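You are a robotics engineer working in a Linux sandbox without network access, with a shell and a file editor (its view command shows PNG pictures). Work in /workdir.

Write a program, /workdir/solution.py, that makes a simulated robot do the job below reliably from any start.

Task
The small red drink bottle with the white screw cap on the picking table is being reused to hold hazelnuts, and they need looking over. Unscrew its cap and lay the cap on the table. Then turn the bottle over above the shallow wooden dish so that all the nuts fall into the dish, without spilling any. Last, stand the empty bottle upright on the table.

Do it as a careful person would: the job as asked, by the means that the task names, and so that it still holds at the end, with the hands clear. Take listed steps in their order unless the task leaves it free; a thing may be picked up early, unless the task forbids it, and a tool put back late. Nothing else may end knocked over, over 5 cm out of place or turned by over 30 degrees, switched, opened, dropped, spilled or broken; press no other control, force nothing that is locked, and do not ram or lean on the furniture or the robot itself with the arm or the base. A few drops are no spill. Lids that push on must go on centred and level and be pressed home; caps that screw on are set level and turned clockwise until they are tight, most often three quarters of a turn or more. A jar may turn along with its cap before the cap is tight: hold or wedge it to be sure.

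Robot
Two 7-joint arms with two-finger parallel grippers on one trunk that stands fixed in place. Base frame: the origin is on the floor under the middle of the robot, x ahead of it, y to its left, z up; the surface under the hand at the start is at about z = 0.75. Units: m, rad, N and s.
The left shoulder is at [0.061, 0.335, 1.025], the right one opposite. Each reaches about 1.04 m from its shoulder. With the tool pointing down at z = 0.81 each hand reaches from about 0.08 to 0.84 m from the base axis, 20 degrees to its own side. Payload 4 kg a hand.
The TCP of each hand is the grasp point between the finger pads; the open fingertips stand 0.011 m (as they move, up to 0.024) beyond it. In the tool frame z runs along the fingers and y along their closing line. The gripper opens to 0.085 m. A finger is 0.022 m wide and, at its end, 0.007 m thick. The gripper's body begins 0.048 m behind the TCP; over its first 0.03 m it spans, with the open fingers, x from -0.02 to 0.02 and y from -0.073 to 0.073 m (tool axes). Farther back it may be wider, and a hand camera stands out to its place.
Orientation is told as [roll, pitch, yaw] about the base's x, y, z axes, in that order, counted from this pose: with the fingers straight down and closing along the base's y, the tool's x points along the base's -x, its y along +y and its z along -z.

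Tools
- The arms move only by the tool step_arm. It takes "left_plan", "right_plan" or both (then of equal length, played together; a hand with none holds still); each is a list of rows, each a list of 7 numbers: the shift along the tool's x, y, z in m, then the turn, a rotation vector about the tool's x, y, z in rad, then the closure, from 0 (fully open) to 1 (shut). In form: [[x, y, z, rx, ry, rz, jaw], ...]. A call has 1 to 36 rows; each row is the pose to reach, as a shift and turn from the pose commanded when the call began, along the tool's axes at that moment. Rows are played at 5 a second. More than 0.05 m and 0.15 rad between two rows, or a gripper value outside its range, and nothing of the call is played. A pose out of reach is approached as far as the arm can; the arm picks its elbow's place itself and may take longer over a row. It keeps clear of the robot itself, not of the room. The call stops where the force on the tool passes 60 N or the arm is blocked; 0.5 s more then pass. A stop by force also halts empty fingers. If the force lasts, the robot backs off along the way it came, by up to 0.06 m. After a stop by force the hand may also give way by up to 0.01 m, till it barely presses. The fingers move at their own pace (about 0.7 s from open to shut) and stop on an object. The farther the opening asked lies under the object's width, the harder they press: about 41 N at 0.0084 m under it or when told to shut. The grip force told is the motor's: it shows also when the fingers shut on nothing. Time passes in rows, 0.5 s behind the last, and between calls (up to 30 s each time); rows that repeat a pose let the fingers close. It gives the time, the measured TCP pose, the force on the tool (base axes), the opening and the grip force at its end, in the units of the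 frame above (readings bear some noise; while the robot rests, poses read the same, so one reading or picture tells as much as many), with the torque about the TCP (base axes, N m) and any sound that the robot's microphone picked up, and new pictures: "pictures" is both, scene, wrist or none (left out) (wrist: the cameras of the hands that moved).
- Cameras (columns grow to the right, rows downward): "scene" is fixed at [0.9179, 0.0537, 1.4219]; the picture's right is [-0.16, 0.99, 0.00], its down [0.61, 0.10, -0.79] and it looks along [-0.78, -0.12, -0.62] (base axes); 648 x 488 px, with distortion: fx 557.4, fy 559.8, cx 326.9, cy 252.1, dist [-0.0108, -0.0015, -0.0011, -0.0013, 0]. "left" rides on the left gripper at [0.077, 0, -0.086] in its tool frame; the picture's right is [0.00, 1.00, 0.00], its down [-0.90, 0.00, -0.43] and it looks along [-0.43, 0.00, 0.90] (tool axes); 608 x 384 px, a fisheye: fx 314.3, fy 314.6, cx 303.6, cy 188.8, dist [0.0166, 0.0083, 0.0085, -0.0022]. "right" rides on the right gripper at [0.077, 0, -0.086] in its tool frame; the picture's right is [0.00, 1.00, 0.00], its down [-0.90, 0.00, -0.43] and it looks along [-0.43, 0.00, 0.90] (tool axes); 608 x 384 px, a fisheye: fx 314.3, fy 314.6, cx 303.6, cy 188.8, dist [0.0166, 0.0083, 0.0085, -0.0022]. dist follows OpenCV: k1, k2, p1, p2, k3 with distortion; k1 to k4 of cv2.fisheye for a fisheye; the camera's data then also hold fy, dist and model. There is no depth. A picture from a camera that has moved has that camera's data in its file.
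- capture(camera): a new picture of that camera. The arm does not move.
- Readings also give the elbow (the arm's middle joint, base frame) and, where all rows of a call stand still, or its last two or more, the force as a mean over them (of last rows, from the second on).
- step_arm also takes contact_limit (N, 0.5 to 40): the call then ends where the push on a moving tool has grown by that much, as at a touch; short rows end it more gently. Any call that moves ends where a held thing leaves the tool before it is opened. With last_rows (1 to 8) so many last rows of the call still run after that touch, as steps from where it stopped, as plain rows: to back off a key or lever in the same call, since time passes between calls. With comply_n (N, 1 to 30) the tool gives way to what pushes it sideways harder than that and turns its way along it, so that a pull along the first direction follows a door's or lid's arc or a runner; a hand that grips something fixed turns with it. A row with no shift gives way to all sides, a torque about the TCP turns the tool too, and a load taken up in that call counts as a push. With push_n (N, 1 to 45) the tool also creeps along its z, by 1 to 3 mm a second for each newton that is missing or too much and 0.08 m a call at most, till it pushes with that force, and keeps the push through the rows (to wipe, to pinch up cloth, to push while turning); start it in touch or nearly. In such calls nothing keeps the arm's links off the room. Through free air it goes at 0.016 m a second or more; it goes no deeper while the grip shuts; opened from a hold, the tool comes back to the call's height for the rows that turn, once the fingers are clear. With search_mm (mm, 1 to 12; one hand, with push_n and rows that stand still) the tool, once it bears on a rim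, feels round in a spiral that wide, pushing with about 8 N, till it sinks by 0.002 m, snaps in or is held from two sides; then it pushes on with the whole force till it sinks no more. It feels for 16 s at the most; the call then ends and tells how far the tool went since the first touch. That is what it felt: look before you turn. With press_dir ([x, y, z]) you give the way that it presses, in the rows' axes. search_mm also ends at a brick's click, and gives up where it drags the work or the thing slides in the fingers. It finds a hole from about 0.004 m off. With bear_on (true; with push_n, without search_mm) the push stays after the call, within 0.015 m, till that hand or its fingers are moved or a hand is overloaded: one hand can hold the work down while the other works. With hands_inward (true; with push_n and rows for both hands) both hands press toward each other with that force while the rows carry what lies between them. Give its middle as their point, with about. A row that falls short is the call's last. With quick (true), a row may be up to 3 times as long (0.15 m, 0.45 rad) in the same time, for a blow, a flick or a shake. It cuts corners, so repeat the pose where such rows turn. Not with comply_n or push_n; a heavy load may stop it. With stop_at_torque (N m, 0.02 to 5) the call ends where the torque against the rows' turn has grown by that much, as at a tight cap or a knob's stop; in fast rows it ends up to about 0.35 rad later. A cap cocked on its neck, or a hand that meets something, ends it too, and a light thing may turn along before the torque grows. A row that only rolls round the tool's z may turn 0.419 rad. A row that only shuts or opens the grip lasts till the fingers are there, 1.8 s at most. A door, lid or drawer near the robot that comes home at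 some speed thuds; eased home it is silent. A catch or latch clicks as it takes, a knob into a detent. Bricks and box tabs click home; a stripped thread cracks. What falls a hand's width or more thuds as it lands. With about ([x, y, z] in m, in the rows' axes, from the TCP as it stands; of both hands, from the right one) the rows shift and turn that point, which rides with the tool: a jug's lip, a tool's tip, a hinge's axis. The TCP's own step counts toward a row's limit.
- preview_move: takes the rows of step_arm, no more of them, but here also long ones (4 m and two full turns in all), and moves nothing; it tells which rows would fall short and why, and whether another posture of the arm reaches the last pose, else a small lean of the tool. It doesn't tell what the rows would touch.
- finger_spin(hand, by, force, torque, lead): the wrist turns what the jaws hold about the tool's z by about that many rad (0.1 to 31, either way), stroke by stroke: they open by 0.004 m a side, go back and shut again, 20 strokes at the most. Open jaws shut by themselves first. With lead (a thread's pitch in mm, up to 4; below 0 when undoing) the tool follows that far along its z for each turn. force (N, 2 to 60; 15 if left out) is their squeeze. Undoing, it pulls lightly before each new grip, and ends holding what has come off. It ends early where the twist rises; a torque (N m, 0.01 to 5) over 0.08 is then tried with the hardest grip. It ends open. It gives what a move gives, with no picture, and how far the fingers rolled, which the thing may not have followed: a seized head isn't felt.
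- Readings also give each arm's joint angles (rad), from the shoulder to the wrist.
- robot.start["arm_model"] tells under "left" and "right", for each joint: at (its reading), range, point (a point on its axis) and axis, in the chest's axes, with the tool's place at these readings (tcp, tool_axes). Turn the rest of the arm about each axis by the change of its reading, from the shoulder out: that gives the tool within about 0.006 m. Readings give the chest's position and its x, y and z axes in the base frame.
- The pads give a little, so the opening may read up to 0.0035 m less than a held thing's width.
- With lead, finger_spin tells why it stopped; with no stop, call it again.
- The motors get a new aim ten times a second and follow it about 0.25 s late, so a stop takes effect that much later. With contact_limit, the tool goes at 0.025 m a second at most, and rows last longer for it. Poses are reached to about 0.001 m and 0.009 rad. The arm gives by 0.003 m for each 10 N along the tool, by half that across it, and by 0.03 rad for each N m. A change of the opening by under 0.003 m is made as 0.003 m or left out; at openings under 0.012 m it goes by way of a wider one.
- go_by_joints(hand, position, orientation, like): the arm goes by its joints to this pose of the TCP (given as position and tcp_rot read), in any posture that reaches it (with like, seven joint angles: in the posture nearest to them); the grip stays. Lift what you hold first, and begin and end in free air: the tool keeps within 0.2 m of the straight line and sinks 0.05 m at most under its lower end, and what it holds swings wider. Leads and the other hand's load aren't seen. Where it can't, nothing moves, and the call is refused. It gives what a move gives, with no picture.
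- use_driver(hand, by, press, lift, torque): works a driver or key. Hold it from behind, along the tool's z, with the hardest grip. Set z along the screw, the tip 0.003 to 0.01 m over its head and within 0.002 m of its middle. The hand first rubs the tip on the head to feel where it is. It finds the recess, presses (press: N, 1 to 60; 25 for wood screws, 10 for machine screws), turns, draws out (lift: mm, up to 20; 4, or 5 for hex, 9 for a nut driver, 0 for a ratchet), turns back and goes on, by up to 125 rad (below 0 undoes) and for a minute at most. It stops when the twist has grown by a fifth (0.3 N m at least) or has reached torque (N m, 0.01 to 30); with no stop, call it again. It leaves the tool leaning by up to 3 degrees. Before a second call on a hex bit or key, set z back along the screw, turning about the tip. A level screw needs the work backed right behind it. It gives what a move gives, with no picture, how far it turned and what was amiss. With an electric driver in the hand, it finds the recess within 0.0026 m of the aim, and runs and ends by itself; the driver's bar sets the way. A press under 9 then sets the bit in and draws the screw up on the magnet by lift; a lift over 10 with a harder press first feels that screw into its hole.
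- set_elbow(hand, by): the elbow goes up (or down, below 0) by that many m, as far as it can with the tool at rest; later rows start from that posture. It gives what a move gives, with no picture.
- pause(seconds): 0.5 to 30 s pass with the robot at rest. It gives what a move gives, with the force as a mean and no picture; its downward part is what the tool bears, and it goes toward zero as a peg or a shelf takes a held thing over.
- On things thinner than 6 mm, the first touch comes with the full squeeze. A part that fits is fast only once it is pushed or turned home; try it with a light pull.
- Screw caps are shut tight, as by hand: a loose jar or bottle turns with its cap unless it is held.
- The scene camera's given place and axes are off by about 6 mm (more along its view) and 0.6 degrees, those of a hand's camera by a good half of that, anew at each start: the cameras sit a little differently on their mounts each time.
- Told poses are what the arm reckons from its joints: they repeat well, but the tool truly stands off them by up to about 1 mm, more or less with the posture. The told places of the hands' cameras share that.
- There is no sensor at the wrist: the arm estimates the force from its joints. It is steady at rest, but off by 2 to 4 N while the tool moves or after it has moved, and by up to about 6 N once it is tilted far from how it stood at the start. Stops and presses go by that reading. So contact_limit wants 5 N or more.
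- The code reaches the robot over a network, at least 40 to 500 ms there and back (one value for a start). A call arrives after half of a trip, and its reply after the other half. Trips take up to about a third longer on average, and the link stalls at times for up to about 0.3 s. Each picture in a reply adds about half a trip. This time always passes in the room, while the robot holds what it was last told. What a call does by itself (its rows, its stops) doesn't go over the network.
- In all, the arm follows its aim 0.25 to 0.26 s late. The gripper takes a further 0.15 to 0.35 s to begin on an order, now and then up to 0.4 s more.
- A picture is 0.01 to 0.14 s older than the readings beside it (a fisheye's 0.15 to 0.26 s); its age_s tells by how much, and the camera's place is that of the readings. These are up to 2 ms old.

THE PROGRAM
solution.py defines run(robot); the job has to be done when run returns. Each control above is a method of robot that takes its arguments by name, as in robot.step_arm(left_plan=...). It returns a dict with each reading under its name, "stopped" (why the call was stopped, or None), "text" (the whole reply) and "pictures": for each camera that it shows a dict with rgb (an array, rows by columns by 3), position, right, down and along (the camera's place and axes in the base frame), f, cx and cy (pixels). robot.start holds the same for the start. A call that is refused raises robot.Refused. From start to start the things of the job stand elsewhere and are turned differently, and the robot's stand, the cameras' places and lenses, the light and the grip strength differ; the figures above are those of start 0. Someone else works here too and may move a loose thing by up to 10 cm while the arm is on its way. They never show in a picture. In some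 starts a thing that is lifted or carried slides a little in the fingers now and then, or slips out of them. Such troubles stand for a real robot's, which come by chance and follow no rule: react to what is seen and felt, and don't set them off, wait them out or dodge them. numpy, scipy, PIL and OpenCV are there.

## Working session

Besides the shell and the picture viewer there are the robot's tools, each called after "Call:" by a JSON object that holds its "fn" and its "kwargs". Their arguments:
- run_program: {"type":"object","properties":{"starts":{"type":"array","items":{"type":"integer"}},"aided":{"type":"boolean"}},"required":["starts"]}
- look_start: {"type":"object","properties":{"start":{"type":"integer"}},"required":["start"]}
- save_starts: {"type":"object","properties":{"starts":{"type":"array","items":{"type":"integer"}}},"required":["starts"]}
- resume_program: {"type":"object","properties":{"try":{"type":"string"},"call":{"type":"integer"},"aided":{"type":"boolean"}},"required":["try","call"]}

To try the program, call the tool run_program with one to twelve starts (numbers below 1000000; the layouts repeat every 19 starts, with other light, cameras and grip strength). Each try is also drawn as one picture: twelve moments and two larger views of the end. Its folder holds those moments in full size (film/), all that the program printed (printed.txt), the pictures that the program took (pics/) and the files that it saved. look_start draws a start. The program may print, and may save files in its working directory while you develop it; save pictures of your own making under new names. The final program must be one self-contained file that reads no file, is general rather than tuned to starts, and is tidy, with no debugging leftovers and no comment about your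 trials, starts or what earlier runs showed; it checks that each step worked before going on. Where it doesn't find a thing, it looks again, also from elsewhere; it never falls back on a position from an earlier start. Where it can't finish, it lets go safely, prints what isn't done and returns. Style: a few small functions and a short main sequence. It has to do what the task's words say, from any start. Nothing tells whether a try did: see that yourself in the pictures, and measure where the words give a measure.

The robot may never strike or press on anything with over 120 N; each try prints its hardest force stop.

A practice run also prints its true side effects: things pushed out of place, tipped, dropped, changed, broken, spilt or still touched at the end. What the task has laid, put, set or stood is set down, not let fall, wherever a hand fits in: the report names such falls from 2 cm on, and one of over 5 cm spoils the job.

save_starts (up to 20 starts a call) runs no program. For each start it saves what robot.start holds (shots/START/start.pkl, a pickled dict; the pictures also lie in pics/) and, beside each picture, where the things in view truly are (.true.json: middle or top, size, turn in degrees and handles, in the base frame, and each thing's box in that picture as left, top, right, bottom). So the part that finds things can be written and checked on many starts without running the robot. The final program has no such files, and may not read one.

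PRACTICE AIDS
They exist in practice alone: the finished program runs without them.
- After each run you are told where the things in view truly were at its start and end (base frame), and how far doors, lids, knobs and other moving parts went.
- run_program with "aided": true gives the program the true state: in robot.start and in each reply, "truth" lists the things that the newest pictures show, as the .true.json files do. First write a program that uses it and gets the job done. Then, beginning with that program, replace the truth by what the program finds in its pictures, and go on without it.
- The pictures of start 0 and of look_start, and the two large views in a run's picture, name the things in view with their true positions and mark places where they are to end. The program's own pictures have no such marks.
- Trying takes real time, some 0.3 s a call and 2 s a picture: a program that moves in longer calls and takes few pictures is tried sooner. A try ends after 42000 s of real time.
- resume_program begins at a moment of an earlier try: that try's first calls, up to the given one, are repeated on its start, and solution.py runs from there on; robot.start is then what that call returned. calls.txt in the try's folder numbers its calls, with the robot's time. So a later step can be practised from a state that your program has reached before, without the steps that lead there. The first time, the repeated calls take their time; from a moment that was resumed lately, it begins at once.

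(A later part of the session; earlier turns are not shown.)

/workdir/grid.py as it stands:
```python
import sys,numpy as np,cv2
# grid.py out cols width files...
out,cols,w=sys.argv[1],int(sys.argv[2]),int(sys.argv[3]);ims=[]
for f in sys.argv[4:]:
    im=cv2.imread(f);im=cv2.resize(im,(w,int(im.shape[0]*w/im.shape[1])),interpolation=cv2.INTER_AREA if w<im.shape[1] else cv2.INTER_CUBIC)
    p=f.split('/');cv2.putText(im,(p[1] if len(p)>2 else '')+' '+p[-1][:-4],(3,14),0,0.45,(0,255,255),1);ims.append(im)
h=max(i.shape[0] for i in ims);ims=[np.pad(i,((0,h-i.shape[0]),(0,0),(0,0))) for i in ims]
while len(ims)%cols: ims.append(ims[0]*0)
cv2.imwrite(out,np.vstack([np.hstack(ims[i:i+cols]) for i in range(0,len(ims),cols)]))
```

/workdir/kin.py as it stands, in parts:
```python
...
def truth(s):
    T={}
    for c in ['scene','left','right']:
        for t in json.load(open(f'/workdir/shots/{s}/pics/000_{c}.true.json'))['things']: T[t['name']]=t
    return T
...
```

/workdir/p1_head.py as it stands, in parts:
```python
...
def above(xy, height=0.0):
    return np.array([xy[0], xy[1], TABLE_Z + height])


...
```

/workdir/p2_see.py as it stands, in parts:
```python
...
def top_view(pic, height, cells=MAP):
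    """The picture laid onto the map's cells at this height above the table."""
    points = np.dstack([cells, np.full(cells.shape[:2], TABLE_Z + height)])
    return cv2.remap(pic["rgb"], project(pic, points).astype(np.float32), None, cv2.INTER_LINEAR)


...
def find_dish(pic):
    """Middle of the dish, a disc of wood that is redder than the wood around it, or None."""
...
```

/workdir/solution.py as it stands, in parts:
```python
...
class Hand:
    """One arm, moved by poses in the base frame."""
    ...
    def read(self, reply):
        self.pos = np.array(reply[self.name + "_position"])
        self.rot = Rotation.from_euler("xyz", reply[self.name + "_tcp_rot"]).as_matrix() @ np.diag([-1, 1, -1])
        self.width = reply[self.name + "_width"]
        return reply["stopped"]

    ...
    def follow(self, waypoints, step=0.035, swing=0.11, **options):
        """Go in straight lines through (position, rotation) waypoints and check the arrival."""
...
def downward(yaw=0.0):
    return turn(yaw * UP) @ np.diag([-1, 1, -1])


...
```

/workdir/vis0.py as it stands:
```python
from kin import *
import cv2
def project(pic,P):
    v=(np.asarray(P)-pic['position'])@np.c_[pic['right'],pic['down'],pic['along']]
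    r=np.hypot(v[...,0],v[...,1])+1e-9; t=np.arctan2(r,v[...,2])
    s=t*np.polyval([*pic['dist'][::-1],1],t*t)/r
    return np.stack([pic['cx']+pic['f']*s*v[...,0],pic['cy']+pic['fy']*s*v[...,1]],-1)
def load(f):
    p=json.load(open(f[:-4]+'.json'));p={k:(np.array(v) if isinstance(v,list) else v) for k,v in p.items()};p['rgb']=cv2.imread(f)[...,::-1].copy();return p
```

Call:
{"fn": "run_program", "kwargs": {"starts": [1,2,4,9,14,15], "aided": true}}

```text
start 1: the program ran to its end; ended at 165 s after 76 calls; force stops 0; side effects: none; picture: runs/010_start1/film.png
truly, at the start (base frame, m): smoothie bottle middle [0.558, 0.138, 0.824], turned -166.0 degrees; picking table top [0.4, -0.09, 0.75], turned 90.0 degrees; walnut dish middle [0.453, -0.055, 0.765], turned 52.0 degrees; lid middle [0.558, 0.138, 0.894], turned -166.0 degrees; cafe order carton right flap middle [0.4, -0.388, 0.862], turned to 250.1 degrees (shut 0.0, open 190.0)
truly, at the end (base frame, m): smoothie bottle middle [0.446, 0.113, 0.824], turned 172.0 degrees; picking table top [0.4, -0.09, 0.75], turned 90.0 degrees; walnut dish middle [0.453, -0.055, 0.765], turned 52.0 degrees; lid middle [0.366, -0.205, 0.757], turned 176.0 degrees; cafe order carton right flap middle [0.4, -0.388, 0.862], turned to 250.1 degrees (shut 0.0, open 190.0)
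truly, parts that move: cafe order carton right flap turns from 0 (shut) to 190 (open) degrees: 250.1 at the start, 250.1 to 250.1 on the way, 250.1 at the end; roller conveyor fourteenth roller turns from 0 (shut) to 360 (open) degrees: 0 at the start, 0 to 0 on the way, 0 at the end; roller conveyor thirteenth roller turns from 0 (shut) to 360 (open) degrees: 0 at the start, 0 to 0 on the way, 0 at the end; roller conveyor twelfth roller turns from 0 (shut) to 360 (open) degrees: 0 at the start, 0 to 0 on the way, 0 at the end; roller conveyor eleventh roller turns from 0 (shut) to 360 (open) degrees: 0 at the start, 0 to 0 on the way, 0 at the end; cafe order carton rear flap turns from 0 (shut) to 190 (open) degrees: 250.1 at the start, 250.1 to 250.1 on the way, 250.1 at the end; cafe order carton front flap turns from 0 (shut) to 190 (open) degrees: 250.1 at the start, 250.1 to 250.1 on the way, 250.1 at the end
elbow 0.8779 changed [0.64, 0.14, 0.09]

start 2: the program ran to its end; ended at 26 s after 21 calls; force stops 0; side effects: smoothie bottle is still touched; picture: runs/010_start2/film.png
truly, at the start (base frame, m): smoothie bottle middle [0.399, -0.067, 0.824], turned -102.0 degrees; picking table top [0.4, -0.14, 0.75], turned 90.0 degrees; walnut dish middle [0.315, -0.249, 0.765], turned 23.0 degrees; cafe order carton right flap middle [0.4, -0.439, 0.862], turned to 250.1 degrees (shut 0.0, open 190.0); lid middle [0.399, -0.067, 0.894], turned -103.0 degrees; cafe order carton front flap middle [0.551, -0.63, 0.867], turned to 250.1 degrees (shut 0.0, open 190.0); cafe order carton middle [0.4, -0.63, 0.835], turned 90.0 degrees; cafe order carton rear flap middle [0.249, -0.63, 0.867], turned to 250.1 degrees (shut 0.0, open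 190.0); biscuit sleeve middle [0.414, -0.695, 0.78], turned 91.0 degrees; biscuit sleeve middle [0.478, -0.695, 0.78], turned 90.0 degrees; biscuit sleeve middle [0.35, -0.695, 0.78], turned 92.0 degrees
truly, at the end (base frame, m): smoothie bottle middle [0.4, -0.068, 0.824], turned -102.0 degrees; picking table top [0.4, -0.14, 0.75], turned 90.0 degrees; walnut dish middle [0.315, -0.249, 0.765], turned 23.0 degrees; lid middle [0.4, -0.068, 0.894], turned -102.0 degrees; cafe order carton right flap middle [0.4, -0.439, 0.862], turned to 250.1 degrees (shut 0.0, open 190.0)
truly, parts that move: cafe order carton right flap turns from 0 (shut) to 190 (open) degrees: 250.1 at the start, 250.1 to 250.1 on the way, 250.1 at the end; cafe order carton front flap turns from 0 (shut) to 190 (open) degrees: 250.1 at the start, 250.1 to 250.1 on the way, 250.1 at the end; cafe order carton rear flap turns from 0 (shut) to 190 (open) degrees: 250.1 at the start, 250.1 to 250.1 on the way, 250.1 at the end
Not done: the right hand did not arrive: out of reach
elbow 1.1841 changed []

start 4: the program ran to its end; ended at 24 s after 21 calls; force stops 0; side effects: smoothie bottle is still touched; picture: runs/010_start4/film.png
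truly, at the start (base frame, m): smoothie bottle middle [0.305, -0.061, 0.824], turned 164.0 degrees; picking table top [0.4, -0.19, 0.75], turned 90.0 degrees; walnut dish middle [0.437, -0.275, 0.765], turned 168.0 degrees; cafe order carton right flap middle [0.4, -0.488, 0.862], turned to 250.1 degrees (shut 0.0, open 190.0); lid middle [0.305, -0.061, 0.894], turned 164.0 degrees; cafe order carton front flap middle [0.552, -0.68, 0.867], turned to 250.1 degrees (shut 0.0, open 190.0); cafe order carton middle [0.4, -0.68, 0.835], turned 90.0 degrees; cafe order carton rear flap middle [0.249, -0.68, 0.867], turned to 250.1 degrees (shut 0.0, open 190.0)
truly, at the end (base frame, m): smoothie bottle middle [0.305, -0.061, 0.824], turned 164.0 degrees; picking table top [0.4, -0.19, 0.75], turned 90.0 degrees; walnut dish middle [0.437, -0.275, 0.765], turned 168.0 degrees; lid middle [0.305, -0.061, 0.894], turned 164.0 degrees; cafe order carton right flap middle [0.4, -0.488, 0.862], turned to 250.1 degrees (shut 0.0, open 190.0)
truly, parts that move: cafe order carton right flap turns from 0 (shut) to 190 (open) degrees: 250.1 at the start, 250.1 to 250.1 on the way, 250.1 at the end; cafe order carton front flap turns from 0 (shut) to 190 (open) degrees: 250.1 at the start, 250.1 to 250.1 on the way, 250.1 at the end; cafe order carton rear flap turns from 0 (shut) to 190 (open) degrees: 250.1 at the start, 250.1 to 250.1 on the way, 250.1 at the end
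Not done: the right hand did not arrive: out of reach
elbow 1.1811 changed []

start 9: the program ran to its end; ended at 17 s after 15 calls; force stops 0; side effects: none; picture: runs/010_start9/film.png
truly, at the start (base frame, m): smoothie bottle middle [0.249, 0.074, 0.824], turned 167.0 degrees; picking table top [0.4, -0.14, 0.75], turned 90.0 degrees; walnut dish middle [0.409, -0.272, 0.765], turned -112.0 degrees; lid middle [0.249, 0.074, 0.894], turned 167.0 degrees; cafe order carton right flap middle [0.4, -0.439, 0.862], turned to 250.1 degrees (shut 0.0, open 190.0)
truly, at the end (base frame, m): smoothie bottle middle [0.249, 0.074, 0.824], turned 167.0 degrees; picking table top [0.4, -0.14, 0.75], turned 90.0 degrees; walnut dish middle [0.409, -0.272, 0.765], turned -112.0 degrees; lid middle [0.249, 0.074, 0.894], turned 167.0 degrees; cafe order carton right flap middle [0.4, -0.439, 0.862], turned to 250.1 degrees (shut 0.0, open 190.0)
truly, parts that move: cafe order carton right flap turns from 0 (shut) to 190 (open) degrees: 250.1 at the start, 250.1 to 250.1 on the way, 250.1 at the end; platform lift release valve turns from 0 (shut) to 90 (open) degrees: 0 at the start, 0 to 0 on the way, 0 at the end
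Not done: the left hand did not arrive: stopped in row 14 (left hand): the arm was blocked (hand on something outside); the commanded pose is now the measured one
elbow 1.3069 changed [] ## call 15 step_arm ['the left wrist leant on something, up to 60 N', 'stopped in row 14 (left hand): the arm was blocked (hand on something outside); the commanded pose

start 14: the program ran to its end; ended at 230 s after 83 calls; force stops 0; side effects: smoothie bottle is still touched; picture: runs/010_start14/film.png
truly, at the start (base frame, m): smoothie bottle middle [0.645, 0.096, 0.824], turned 0.0 degrees; picking table top [0.7, -0.14, 0.75], turned 90.0 degrees; walnut dish middle [0.742, -0.065, 0.765], turned 21.0 degrees; lid middle [0.645, 0.096, 0.894], turned 0.0 degrees; cafe order carton right flap middle [0.7, -0.438, 0.862], turned to 250.1 degrees (shut 0.0, open 190.0)
truly, at the end (base frame, m): smoothie bottle middle [0.597, -0.014, 0.882], turned 6.0 degrees; picking table top [0.7, -0.14, 0.75], turned 90.0 degrees; walnut dish middle [0.742, -0.065, 0.765], turned 21.0 degrees; lid middle [0.554, -0.162, 0.757], turned -14.0 degrees; cafe order carton right flap middle [0.7, -0.438, 0.862], turned to 250.1 degrees (shut 0.0, open 190.0)
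truly, parts that move: cafe order carton right flap turns from 0 (shut) to 190 (open) degrees: 250.1 at the start, 250.1 to 250.1 on the way, 250.1 at the end
Not done: the left hand did not arrive: out of reach
elbow 0.829 changed [0.8, 0.35, 0.88, 0.65, 0.51, 0.26]

start 15: the program ran to its end; ended at 21 s after 20 calls; force stops 0; side effects: smoothie bottle is still touched; smoothie bottle/cap is still touched; picture: runs/010_start15/film.png
truly, at the start (base frame, m): smoothie bottle middle [0.625, 0.286, 0.824], turned 45.0 degrees; picking table top [0.45, -0.09, 0.75], turned 90.0 degrees; walnut dish middle [0.506, -0.271, 0.765], turned 58.0 degrees; lid middle [0.625, 0.286, 0.894], turned 44.0 degrees; cafe order carton right flap middle [0.45, -0.389, 0.862], turned to 250.1 degrees (shut 0.0, open 190.0)
truly, at the end (base frame, m): smoothie bottle middle [0.591, 0.262, 0.824], turned 29.0 degrees; picking table top [0.45, -0.09, 0.75], turned 90.0 degrees; walnut dish middle [0.506, -0.271, 0.765], turned 58.0 degrees; lid middle [0.59, 0.262, 0.894], turned 29.0 degrees; platform lift release valve middle [0.747, 0.48, 0.89], turned to 0.0 degrees (shut 0.0, open 90.0); cafe order carton right flap middle [0.45, -0.389, 0.862], turned to 250.1 degrees (shut 0.0, open 190.0); roller conveyor fourteenth roller middle [0.98, 0.185, 0.726], turned to 0.0 degrees (shut 0.0, open 360.0); roller conveyor thirteenth roller middle [0.98, 0.11, 0.726], turned to 0.0 degrees (shut 0.0, open 360.0)
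truly, parts that move: cafe order carton right flap turns from 0 (shut) to 190 (open) degrees: 250.1 at the start, 250.1 to 250.1 on the way, 250.1 at the end; platform lift release valve turns from 0 (shut) to 90 (open) degrees: 0 at the start, 0 to 0 on the way, 0 at the end; roller conveyor fourteenth roller turns from 0 (shut) to 360 (open) degrees: 0 at the start, 0 to 0 on the way, 0 at the end; roller conveyor thirteenth roller turns from 0 (shut) to 360 (open) degrees: 0 at the start, 0 to 0 on the way, 0 at the end; roller conveyor twelfth roller turns from 0 (shut) to 360 (open) degrees: 0 at the start, 0 to 0 on the way, 0 at the end
Not done: the left hand did not arrive: stopped in row 5 (left hand): the held thing left the tool; the commanded pose is now the measured one
elbow 1.1809 changed [] ## call 20 step_arm ['stopped in row 5 (left hand): the held thing left the tool; the commanded pose is now the measured one'] 0.0406 0.0851
```

```bash
cd /workdir/runs; for s in 2 9 15; do echo == $s; tail -4 010_start$s/log.txt | cut -c1-200; done; echo == 14; grep -v "^   \." 010_start14/log.txt | tail -22 | cut -c1-170; tail -1 010_start14/log.txt; echo == 1;  grep -v "^   \." 010_start1/log.txt | cut -c1-170; cd ..; python3 grid.py view/a.png 4 400 $(ls runs/010_start9/film/* | tail -2) $(ls runs/010_start2/film/* | tail -1) $(ls runs/010_start15/film/* | tail -1); ls runs/010_start9/film/
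```

```text
== 2
  approach 18 [ 0.  -0.6] [0.96 0.92] [0.399, -0.067, 0.824]
   . 19 step_arm 23.3 L [40.03 -6.31 81.77] 0.0531 [-0.7, -1.0, 1.7] R [ 44.94 -14.95 113.01] 0.0853 [-0.8, 0.1, -0.1]
   . 20 step_arm 24.3 L [40.03 -6.31 81.77] 0.0531 [-0.9, -0.9, 2.7] R [ 44.94 -14.95 113.01] 0.0853 [-0.8, 0.2, -0.1]
   . 21 step_arm 26.1 L [40.03 -6.31 81.77] 0.0531 [-1.1, -1.1, 2.0] R [ 43.63 -12.98 108.97] 0.0853 [-2.6, 0.6, -0.8]
== 9
   . 10 step_arm 10.8 L [ 29.98  10.   113.05] 0.0852 [0.8, -0.9, 0.2] R [ 40.04 -22.66 110.73] 0.0852 [0.4, 0.0, -0.9]
   . 11 step_arm 12.0 L [ 29.99  10.01 113.06] 0.0852 [0.7, -0.9, -0.3] R [ 45.01 -14.97 112.93] 0.0852 [0.7, 0.0, -2.2]
## call 15 step_arm ['the left wrist leant on something, up to 60 N', 'stopped in row 14 (left hand): the arm was blocked (hand on something outside); the commanded pose is now the measured one'] 0.08
   . 15 step_arm 17.2 L [33.15 14.2  99.63] 0.0852 [1.1, -3.2, -3.6] R [ 44.96 -14.99 112.96] 0.0852 [1.0, -0.8, -2.2]
== 15
  approach 18 [ 1. -3.] [0.94 0.96] [0.625, 0.286, 0.824]
   . 19 step_arm 19.3 L [62.9  27.97 81.83] 0.0525 [-3.8, -3.5, 0.2] R [ 44.99 -14.99 113.01] 0.0851 [1.3, 0.3, -0.9]
## call 20 step_arm ['stopped in row 5 (left hand): the held thing left the tool; the commanded pose is now the measured one'] 0.0406 0.0851
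   . 20 step_arm 20.9 L [59.7  24.76 87.35] 0.0406 [-2.4, -1.4, -1.1] R [ 44.99 -14.99 113.  ] 0.0851 [0.1, 1.1, -0.7]
== 14
  open 36 [-0.4 -7.4] [0.9 0. ] 
  dish 43 [-4.  5.] [0.73 0.17] 
  hold 46 est [-3.  0. -5.] 11 err mm [ 2. -1.  6.] tilt 53 53 q [-0.4  1.4 -1.1  1.7 -1.4  0.1  1.9]
  dish 46 [-4.  3.] [0.51 0.17] 
  over 49 est [-3.  0. -5.] 11 err mm [ 2. -1.  6.] tilt 165 166 q [-0.2  1.5 -0.9  1.2 -1.4  0.6 -0.5]
  hold 52 est [-3.  0. -5.] 12 err mm [ 2. -0.  5.] tilt 53 54 q [-0.3  1.2 -0.8  1.6 -1.6  0.4  1.9]
  dish 52 [-2.  3.] [0.5  0.24] 
  over 55 est [-3.  0. -5.] 12 err mm [ 2. -1.  5.] tilt 165 165 q [-0.2  1.5 -0.9  1.2 -1.4  0.6 -0.5]
  hold 58 est [-3.  0. -5.] 12 err mm [ 2. -1.  5.] tilt 53 53 q [-0.3  1.3 -0.9  1.7 -1.6  0.3  1.9]
  dish 58 [-2.  3.] [0.51 0.24] 
  over 61 est [-3.  0. -5.] 12 err mm [ 9. -1.  6.] tilt 167 165 q [-0.2  1.5 -0.9  1.2 -1.4  0.6 -0.5]
  hold 64 est [14.  0. -3.] 5 err mm [1. 1. 5.] tilt 55 56 q [-0.4  1.4 -1.1  1.6 -1.2  0.1  1.7]
  dish 64 [-2.  1.] [0.49 0.18] 
  over 67 est [14.  0. -3.] 5 err mm [ 1. -0.  6.] tilt 171 171 q [-0.2  2.1 -2.   1.2 -1.9 -0.5  0.9]
  hold 70 est [9. 0. 4.] -1 err mm [ 2. -0.  5.] tilt 58 59 q [-0.5  1.5 -1.2  1.7 -1.3 -0.   1.9]
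  dish 70 [-2.  3.] [0.51 0.21] 
  over 73 est [9. 0. 4.] -1 err mm [ 2. -1.  5.] tilt 177 178 q [-0.3  2.1 -2.   1.3 -1.9 -0.5  1. ]
  hold 76 est [7. 0. 4.] -1 err mm [3. 0. 6.] tilt 58 58 q [-0.5  1.5 -1.3  1.7 -1.5 -0.1  2.1]
  dish 76 [-2.  3.] [0.57 0.2 ] 
  over 79 est [7. 0. 4.] -1 err mm [ 8. -0.  7.] tilt 178 178 q [-0.3  2.1 -2.   1.3 -2.  -0.5  1. ]
  hold 82 est [14.  0.  4.] -2 err mm [ 2. -0.  7.] tilt 58 59 q [-0.5  1.6 -1.3  1.7 -1.5 -0.2  2.2]
  dish 82 [-2.  3.] [0.55 0.21] 
   . 83 step_arm 229.7 L [58.48 -0.19 86.49] 0.052 [2.8, 0.4, -3.7] R [ 54.42 -20.99 111.03] 0.0704 [-0.7, -2.2, 0.1]
== 1
  approach 10 [0.4 0.9] [0.96 0.99] [0.558, 0.138, 0.824]
  approach 12 [-0.7  2.7] [0.97 0.97] [0.558, 0.138, 0.824]
  approach 14 [-2.2  2.6] [0.96 0.94] [0.558, 0.138, 0.824]
  approach 16 [-1.1  2.7] [0.98 0.98] [0.558, 0.138, 0.824]
  approach 18 [-1.1  2.5] [0.97 0.95] [0.558, 0.138, 0.824]
  hold 21 est [-1.  1.  1.] 12 err mm [ 0. -0.  3.] tilt 0 0 q [-0.7  1.3 -0.7  1.8 -0.7  0.9  2.6]
 down 22 foot mm 0
  approach 25 [-2.   1.5] [0.95 0.92] [0.446, 0.111, 0.824]
  cap 29 [3.6 2.1] [0.96 0.99] 
  cap 31 [-2.2 -0.4] [0.94 0.99] 
  capmean 31 [0.7 0.9] [0.94 0.99] 
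  open 36 [-2.1 -2.6] [0.93 0.  ] 
  dish 43 [-1.  1.] [0.94 0.18] 
  hold 46 est [ 3. -0.  4.] 13 err mm [-3.  0.  0.] tilt 53 53 q [-0.5  1.1 -0.8  2.2 -1.3  0.5  2. ]
  dish 46 [-1.  1.] [0.82 0.17] 
  over 49 est [ 3. -0.  4.] 13 err mm [-1. -0.  0.] tilt 164 164 q [-0.5  1.9 -1.5  1.8 -2.4 -0.4  1.2]
  hold 52 est [ 4. -0.  3.] 13 err mm [-2.  1.  1.] tilt 53 53 q [-0.5  1.2 -0.8  2.2 -1.3  0.5  2. ]
  dish 52 [ 1. -1.] [0.84 0.17] 
  over 55 est [ 4. -0.  3.] 13 err mm [-2.  0.  0.] tilt 165 164 q [-0.5  1.9 -1.5  1.8 -2.6 -0.3  1.4]
  hold 58 est [ 2. -0.  4.] 13 err mm [-2. -0.  1.] tilt 53 53 q [-0.5  1.2 -0.8  2.2 -1.2  0.4  2. ]
  dish 58 [-1.  1.] [0.83 0.17] 
  over 61 est [ 2. -0.  4.] 13 err mm [-1. -0. -0.] tilt 165 164 q [-0.5  1.9 -1.5  1.8 -2.6 -0.3  1.4]
  hold 64 est [ 2. -0.  3.] 13 err mm [-1.  0.  0.] tilt 53 53 q [-0.5  1.2 -0.8  2.2 -1.2  0.4  2. ]
  dish 64 [ 1. -1.] [0.83 0.16] 
  hold 66 est [ 2. -0.  3.] 13 err mm [-1.  1.  0.] tilt 1 0 q [-0.7  1.3 -0.8  1.8 -0.6  0.8  2.4]
 down 67 foot mm 1
  final 72 [-0.4  0.4] [0.93 0.  ] 
00_0s.png
01_0s.png
02_5s.png
03_5s.png
04_5s.png
05_11s.png
06_11s.png
07_17s.png
08_17s.png
09_17s.png
10_17s.png
11_17s.png
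```

View /workdir/view/a.png

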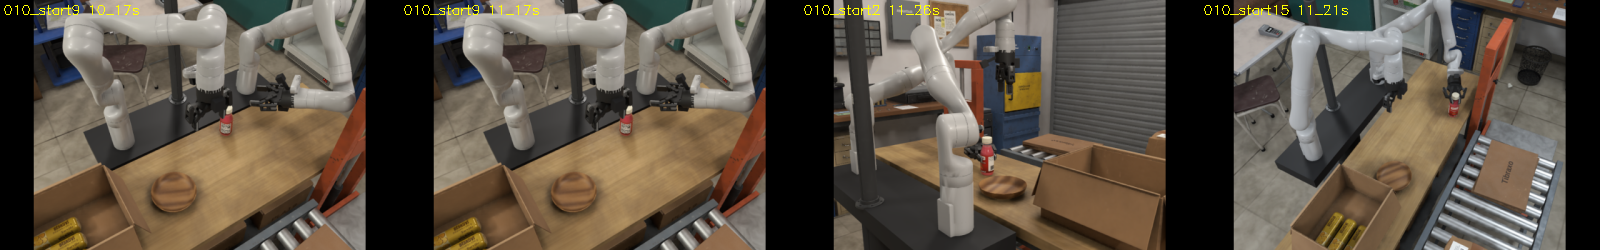

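```bash
cd /workdir
cat p[1-4]_*.py > solution.py; cat >> solution.py <<'E'
def run(robot):
    R=Hand(robot,'right'); b=[0.4,-0.066]
    st=robot.step_arm
    class W:
        def step_arm(s,**k):
            print(robot.preview_move(**k)['text']); r=st(**k); print([l for l in r['text'].split('\n') if not l.startswith(('left_','chest','right_f','right_m','right_g'))]); return r
    R.robot=W()
    try: R.follow([(above(b, 0.23), downward(-np.pi / 2)), (above(b, 0.23), downward(-3.07))])
    except Failed as e: print(e)
E
cat > crops.py <<'E'
import sys,glob,re
from vis0 import *
exec(open('p1_head.py').read()+open('p2_see.py').read())
rows=[]
for R in sys.argv[1:]:
    d=np.array(truth(int(R.split('start')[1])%19)['walnut dish']['centre'][:2])
    ps=[load(f) for f in sorted(glob.glob(f'runs/{R}/pics/*_right.png'))]
    from collections import Counter
    key=lambda p:tuple(np.round(p['position']/0.01))
    k=Counter(map(key,ps)).most_common(1)[0][0];ps=[p for p in ps if np.linalg.norm(np.array(key(p))-k)<1.5][1::2]
    d2=find_dish(ps[0]); d=d if d2 is None else d2
    cells=d+np.stack(np.mgrid[-0.1:0.1:0.001,-0.1:0.1:0.001],-1)
    ims=[top_view(p,.015,cells) for p in ps][:7]
    rows.append(np.hstack(ims+[ims[0]*0]*(7-len(ims))))
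cv2.imwrite('view/a.png',np.vstack(rows)[...,::-1])
E
python3 crops.py 010_start1 010_start14
```

```text
(no output)
```

Call:
{"fn": "resume_program", "kwargs": {"try": "010_start2", "call": 20}}

```text
start 2: the program ran to its end; ended at 27 s after 2 calls; force stops 0; side effects: smoothie bottle is still touched; picture: runs/011_start2/film.png
truly, at the start (base frame, m): smoothie bottle middle [0.399, -0.067, 0.824], turned -102.0 degrees; picking table top [0.4, -0.14, 0.75], turned 90.0 degrees; walnut dish middle [0.315, -0.249, 0.765], turned 23.0 degrees; cafe order carton right flap middle [0.4, -0.439, 0.862], turned to 250.1 degrees (shut 0.0, open 190.0); lid middle [0.399, -0.067, 0.894], turned -103.0 degrees; cafe order carton front flap middle [0.551, -0.63, 0.867], turned to 250.1 degrees (shut 0.0, open 190.0); cafe order carton middle [0.4, -0.63, 0.835], turned 90.0 degrees; cafe order carton rear flap middle [0.249, -0.63, 0.867], turned to 250.1 degrees (shut 0.0, open 190.0); biscuit sleeve middle [0.414, -0.695, 0.78], turned 91.0 degrees; biscuit sleeve middle [0.478, -0.695, 0.78], turned 90.0 degrees; biscuit sleeve middle [0.35, -0.695, 0.78], turned 92.0 degrees
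truly, at the end (base frame, m): smoothie bottle middle [0.4, -0.068, 0.824], turned -102.0 degrees; picking table top [0.4, -0.14, 0.75], turned 90.0 degrees; walnut dish middle [0.315, -0.249, 0.765], turned 23.0 degrees; lid middle [0.4, -0.068, 0.894], turned -102.0 degrees; cafe order carton right flap middle [0.4, -0.439, 0.862], turned to 250.1 degrees (shut 0.0, open 190.0)
truly, parts that move: cafe order carton right flap turns from 0 (shut) to 190 (open) degrees: 250.1 at the start, 250.1 to 250.1 on the way, 250.1 at the end; cafe order carton front flap turns from 0 (shut) to 190 (open) degrees: 250.1 at the start, 250.1 to 250.1 on the way, 250.1 at the end; cafe order carton rear flap turns from 0 (shut) to 190 (open) degrees: 250.1 at the start, 250.1 to 250.1 on the way, 250.1 at the end
right hand would fall short: row 5, 6, 7, 8, 9, 10, 11, 12, 13, 14, 15, 16, 17, 18, 19, 20, 21, 22, 23, 24, 25, 26, 27, 28, 29 (row 5: joint 6, 7 at its end (1 is at the shoulder); short by 0.013 m and 0.122 rad; another posture of the arm reaches the last pose)
['time: 26.4', 'right_position: [0.4363, -0.1299, 1.0901]', 'right_tcp_rot: [0.005, -0.002, -0.405]', 'right_width: 0.0853', 'right_joint angles: [1.25, 0.967, 2.058, 1.429, -0.969, 2.049, -3.061]', 'right_elbow: [0.1852, -0.0031, 1.259]', 'right hand out of reach, approached as far as the arm can: row 5 (row 5: joint 6, 7 at its end (1 is at the shoulder); short by 0.013 m and 0.122 rad)', "right joints allow a turn about the tool's z of: [0.0, -6.283]"]
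the right hand did not arrive: out of reach
```

View /workdir/view/a.png

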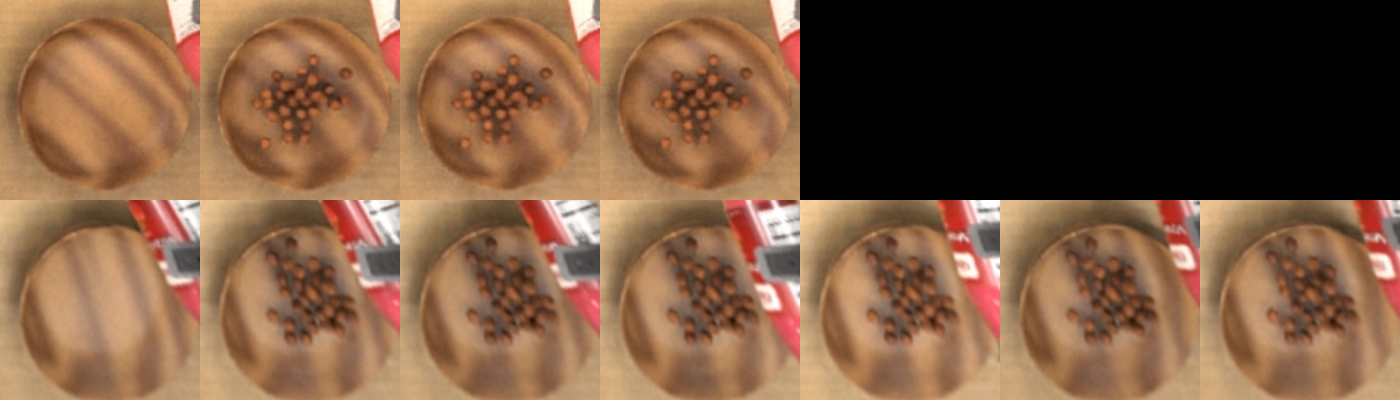

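```bash
cd /workdir && ls && cat p1_head.py p2_see.py
```

```text
crops.py
devlib.txt
exp.txt
grid.py
kin.py
mont.py
p1_head.py
p2_see.py
p3_move.py
p4_job.py
p5_dev.py
pics
runs
shots
solution.py
start0
t2.py
t3.py
t_see.py
tr.py
view
vis0.py
vm.py
"""Unscrew the bottle, pour its hazelnuts into the dish and stand it on the table again.

The left hand holds the bottle from the side, the right hand works the cap and watches.
"""
import cv2
import numpy as np
from scipy.optimize import minimize
from scipy.spatial.transform import Rotation

UP = np.array([0.0, 0.0, 1.0])
TABLE_Z = 0.75
SHOULDER = {"left": np.array([0.06, 0.335]), "right": np.array([0.06, -0.335])}

# The things, in m. Outlines are (radius, height above the bottle's foot).
LABEL = [(0.025, 0.002), (0.027, 0.01), (0.027, 0.085)]
BREAST = [(0.026, 0.085), (0.0235, 0.102), (0.018, 0.118)]
COLLAR = [(0.017, 0.122), (0.0195, 0.129), (0.0195, 0.135)]
CAP = COLLAR + [(0.0203, 0.137), (0.0203, 0.149)]
CAP_FACE = [(0.019, 0.151)]
MOUTH_HEIGHT, CAP_TOP, CAP_HEIGHT = 0.148, 0.151, 0.015
BODY_WIDTH, CAP_WIDTH = 0.053, 0.0405
DISH_RADIUS, DISH_HEIGHT = 0.084, 0.031

# Cells of the map of the table.
CELL = 0.002
MAP = np.stack(np.meshgrid(np.arange(0.1, 1.0, CELL), np.arange(-0.7, 0.7, CELL), indexing="ij"), -1)


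class Failed(Exception):
    """A step did not work."""


# ---------------------------------------------------------------- geometry

def unit(v):
    return v / np.linalg.norm(v)


def distance(a, b):
    """Distance in the plane of the table."""
    return np.linalg.norm(np.asarray(a)[..., :2] - np.asarray(b)[..., :2], axis=-1)


def above(xy, height=0.0):
    return np.array([xy[0], xy[1], TABLE_Z + height])


def turn(vector):
    return Rotation.from_rotvec(vector).as_matrix()


def rings(outline, foot, axis):
    """Points on a round thing with this outline."""
    a = unit(np.cross(axis, [0.31, 0.73, 0.61]))
    t = np.linspace(0, 2 * np.pi, 32, endpoint=False)[:, None]
    circle = np.cos(t) * a + np.sin(t) * np.cross(axis, a)
    return np.vstack([foot + h * axis + r * circle for r, h in outline])


# ---------------------------------------------------------------- seeing

def camera_axes(pic):
    return np.column_stack([pic["right"], pic["down"], pic["along"]])


def project(pic, points):
    """Pixels of base-frame points in a hand camera's fisheye picture."""
    v = (points - pic["position"]) @ camera_axes(pic)
    r = np.hypot(v[..., :1], v[..., 1:2]) + 1e-9
    angle = np.arctan2(r, v[..., 2:])
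    bent = angle * np.polyval([*pic["dist"][::-1], 1.0], np.minimum(angle, 1.5) ** 2)
    return v[..., :2] * bent / r * [pic["f"], pic["fy"]] + [pic["cx"], pic["cy"]]


def on_level(pic, pixel, height):
    """Where the ray through a pixel meets the level at this height above the table."""
    lens = np.array([[pic["f"], 0, pic["cx"]], [0, pic["fy"], pic["cy"]], [0, 0, 1]])
    flat = cv2.fisheye.undistortPoints(np.array([[pixel]], float), lens, np.array(pic["dist"], float))
    ray = camera_axes(pic) @ [*flat[0, 0], 1.0]
    return pic["position"] + ray * (TABLE_Z + height - pic["position"][2]) / min(ray[2], -1e-3)


def top_view(pic, height, cells=MAP):
    """The picture laid onto the map's cells at this height above the table."""
    points = np.dstack([cells, np.full(cells.shape[:2], TABLE_Z + height)])
    return cv2.remap(pic["rgb"], project(pic, points).astype(np.float32), None, cv2.INTER_LINEAR)


def tints(rgb):
    """Logarithms of red over green, of green over blue and of green."""
    r, g, b = cv2.split(np.log(cv2.GaussianBlur(rgb.astype(np.float32), (0, 0), 0.8) + 2))
    return r - g, g - b, g


def red_mask(rgb):
    rg, gb, g = tints(rgb)
    return (rg > 0.4) & (gb < 0.5 * rg) & (rg + g > 3.9)


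def wood_mask(rgb):
    rg, gb, g = tints(rgb)
    return (rg > 0.04) & (rg < 0.55) & (gb > 0.17) & (g > 3.3)


def white_mask(rgb):
    """Pixels that are brighter and much paler than the wood in the picture."""
    rg, gb, g = tints(rgb)
    wood = wood_mask(rgb) | (g == g.max())
    return (rg + gb < 0.6 * np.median((rg + gb)[wood])) & (g > np.median(g[wood]) - 0.1)


def silhouette(pic, points):
    mask = np.zeros(pic["rgb"].shape[:2], np.uint8)
    corners = np.clip(project(pic, points), -2000, 2000) * 16
    cv2.fillConvexPoly(mask, cv2.convexHull(corners.astype(np.int32)), 1, shift=4)
    return mask


def fit_bottle(pic, pose_of, guess, capped, lying=False):
    """Fit the bottle's outline to the picture; pose_of(values) gives its foot and axis.

    Returns the values, the share of the breast that is red and that of the cap's face that is white.
    """
    red, white = (m(pic["rgb"]).astype(np.float32) for m in (red_mask, white_mask))
    top = [(CAP_FACE, white, True), (CAP, white, False)] if capped else [(COLLAR, 0 * white, False)]
    parts = top + [(BREAST, red, True), (LABEL, np.maximum(red, white), lying)]

    def judge(values):
        """Each pixel of its part's colour counts for the pose; in a plain part the others count against it."""
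        hidden, score, shares = np.zeros(red.shape, np.uint8), 0.0, []
        for outline, colour, plain in parts:
            shown = cv2.subtract(silhouette(pic, rings(outline, *pose_of(values))), hidden)
            hidden += shown
            shares.append(cv2.mean(colour, shown)[0])
            score += cv2.countNonZero(shown) * (shares[-1] - plain * (1 - shares[-1]))
        return -score, shares

    values = np.array(guess, float)
    for step in (0.015, 0.004):
        options = {"initial_simplex": values + step * np.eye(len(values) + 1, len(values)), "xatol": 2e-4, "fatol": np.inf}
        values = minimize(lambda v: judge(v)[0], values, method="Nelder-Mead", options=options).x
    shares = judge(values)[1]
    return values, shares[-2], shares[0]


def blobs(mask, least):
    """Middles of the mask's patches, the largest first."""
    _, _, stats, middles = cv2.connectedComponentsWithStats(mask.astype(np.uint8))
    return [middles[i] for i in 1 + np.argsort(-stats[1:, 4]) if stats[i, 4] >= least]


def on_table(pic, xy, radius):
    """Whether the picture shows mostly wood round this place on the table."""
    pixels = project(pic, rings([(radius, 0)], above(xy), UP)).astype(np.float32)
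    return cv2.remap(wood_mask(pic["rgb"]).astype(np.float32), pixels[None], None, cv2.INTER_NEAREST).mean() > 0.3


def find_bottle(pic, capped=True, near=None):
    """Place of the upright bottle on the table, or None."""
    guesses = [on_level(pic, pixel, 0.09)[:2] for pixel in blobs(red_mask(pic["rgb"]), 40)]
    guesses = [xy for xy in guesses if (xy > MAP[0, 0]).all() and (xy < MAP[-1, -1]).all() and on_table(pic, xy, 0.06)]
    for guess in guesses if near is None else [near]:
        xy, red, white = fit_bottle(pic, lambda v: (above(v), UP), guess, capped)
        find_bottle.score = red, white
        if red > 0.45 and (white > 0.6 or not capped or near is not None):
            return xy
    return None


def find_dish(pic):
    """Middle of the dish, a disc of wood that is redder than the wood around it, or None."""
    view = top_view(pic, DISH_HEIGHT - 0.003)
    tint = cv2.GaussianBlur(tints(view)[0], (0, 0), 1.0)
    tint[~wood_mask(view)] = np.nan
    score = np.zeros(tint.shape, np.float32)
    angles = np.linspace(0, 2 * np.pi, 40, endpoint=False)
    for way in np.column_stack([np.cos(angles), np.sin(angles)]):
        inner, outer = (np.roll(tint, np.rint(-way * (DISH_RADIUS + d) / CELL).astype(int), (0, 1))
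                        for d in (-0.006, 0.006))
        score += np.nan_to_num(np.clip((inner - outer) / 0.1, -1, 1)) / len(angles)
    score = cv2.GaussianBlur(score, (0, 0), 1.5)
    best = np.unravel_index(score.argmax(), score.shape)
    find_dish.score = score[best], score[distance(MAP, MAP[best]) > 0.08].max()
    return MAP[best] if score[best] > 0.45 else None


def bare_table(pic, dish):
    """Cells of the map that have the colour of the table beside the dish."""
    view = top_view(pic, 0.0)
    rg, gb, _ = tints(view)
    wood = wood_mask(view)
    beside = wood & (abs(distance(MAP, dish) - 0.15) < 0.04)
    hue = cv2.medianBlur(rg - gb, 5)
    return wood & (hue < np.median(hue[beside]) + 0.05) if beside.any() else beside


def room_on(table):
    """For each cell, how far the largest stretch of bare table reaches round it."""
    table = cv2.medianBlur(table.astype(np.uint8), 7)
    table = cv2.morphologyEx(table, cv2.MORPH_OPEN, np.ones((15, 15), np.uint8))
    _, labels, stats, _ = cv2.connectedComponentsWithStats(table)
    largest = labels == 1 + stats[1:, 4].argmax() if len(stats) > 1 else table
    return CELL * cv2.distanceTransform(np.pad(largest.astype(np.uint8), 1), cv2.DIST_L2, 5)[1:-1, 1:-1]


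def dish_changed(before, after, dish):
    """Whether two pictures from one place differ inside the dish by as much as a nut."""
    cells = dish + np.stack(np.mgrid[-0.09:0.09:0.001, -0.09:0.09:0.001], -1)
    change = np.subtract(*(tints(top_view(pic, 0.015, cells))[2] for pic in (before, after)))
    detail = cv2.GaussianBlur(change, (0, 0), 1.2) - cv2.GaussianBlur(change, (0, 0), 7)
    dish_changed.score = abs(detail)[distance(cells, dish) < 0.07].max()
    return dish_changed.score > 0.1
```

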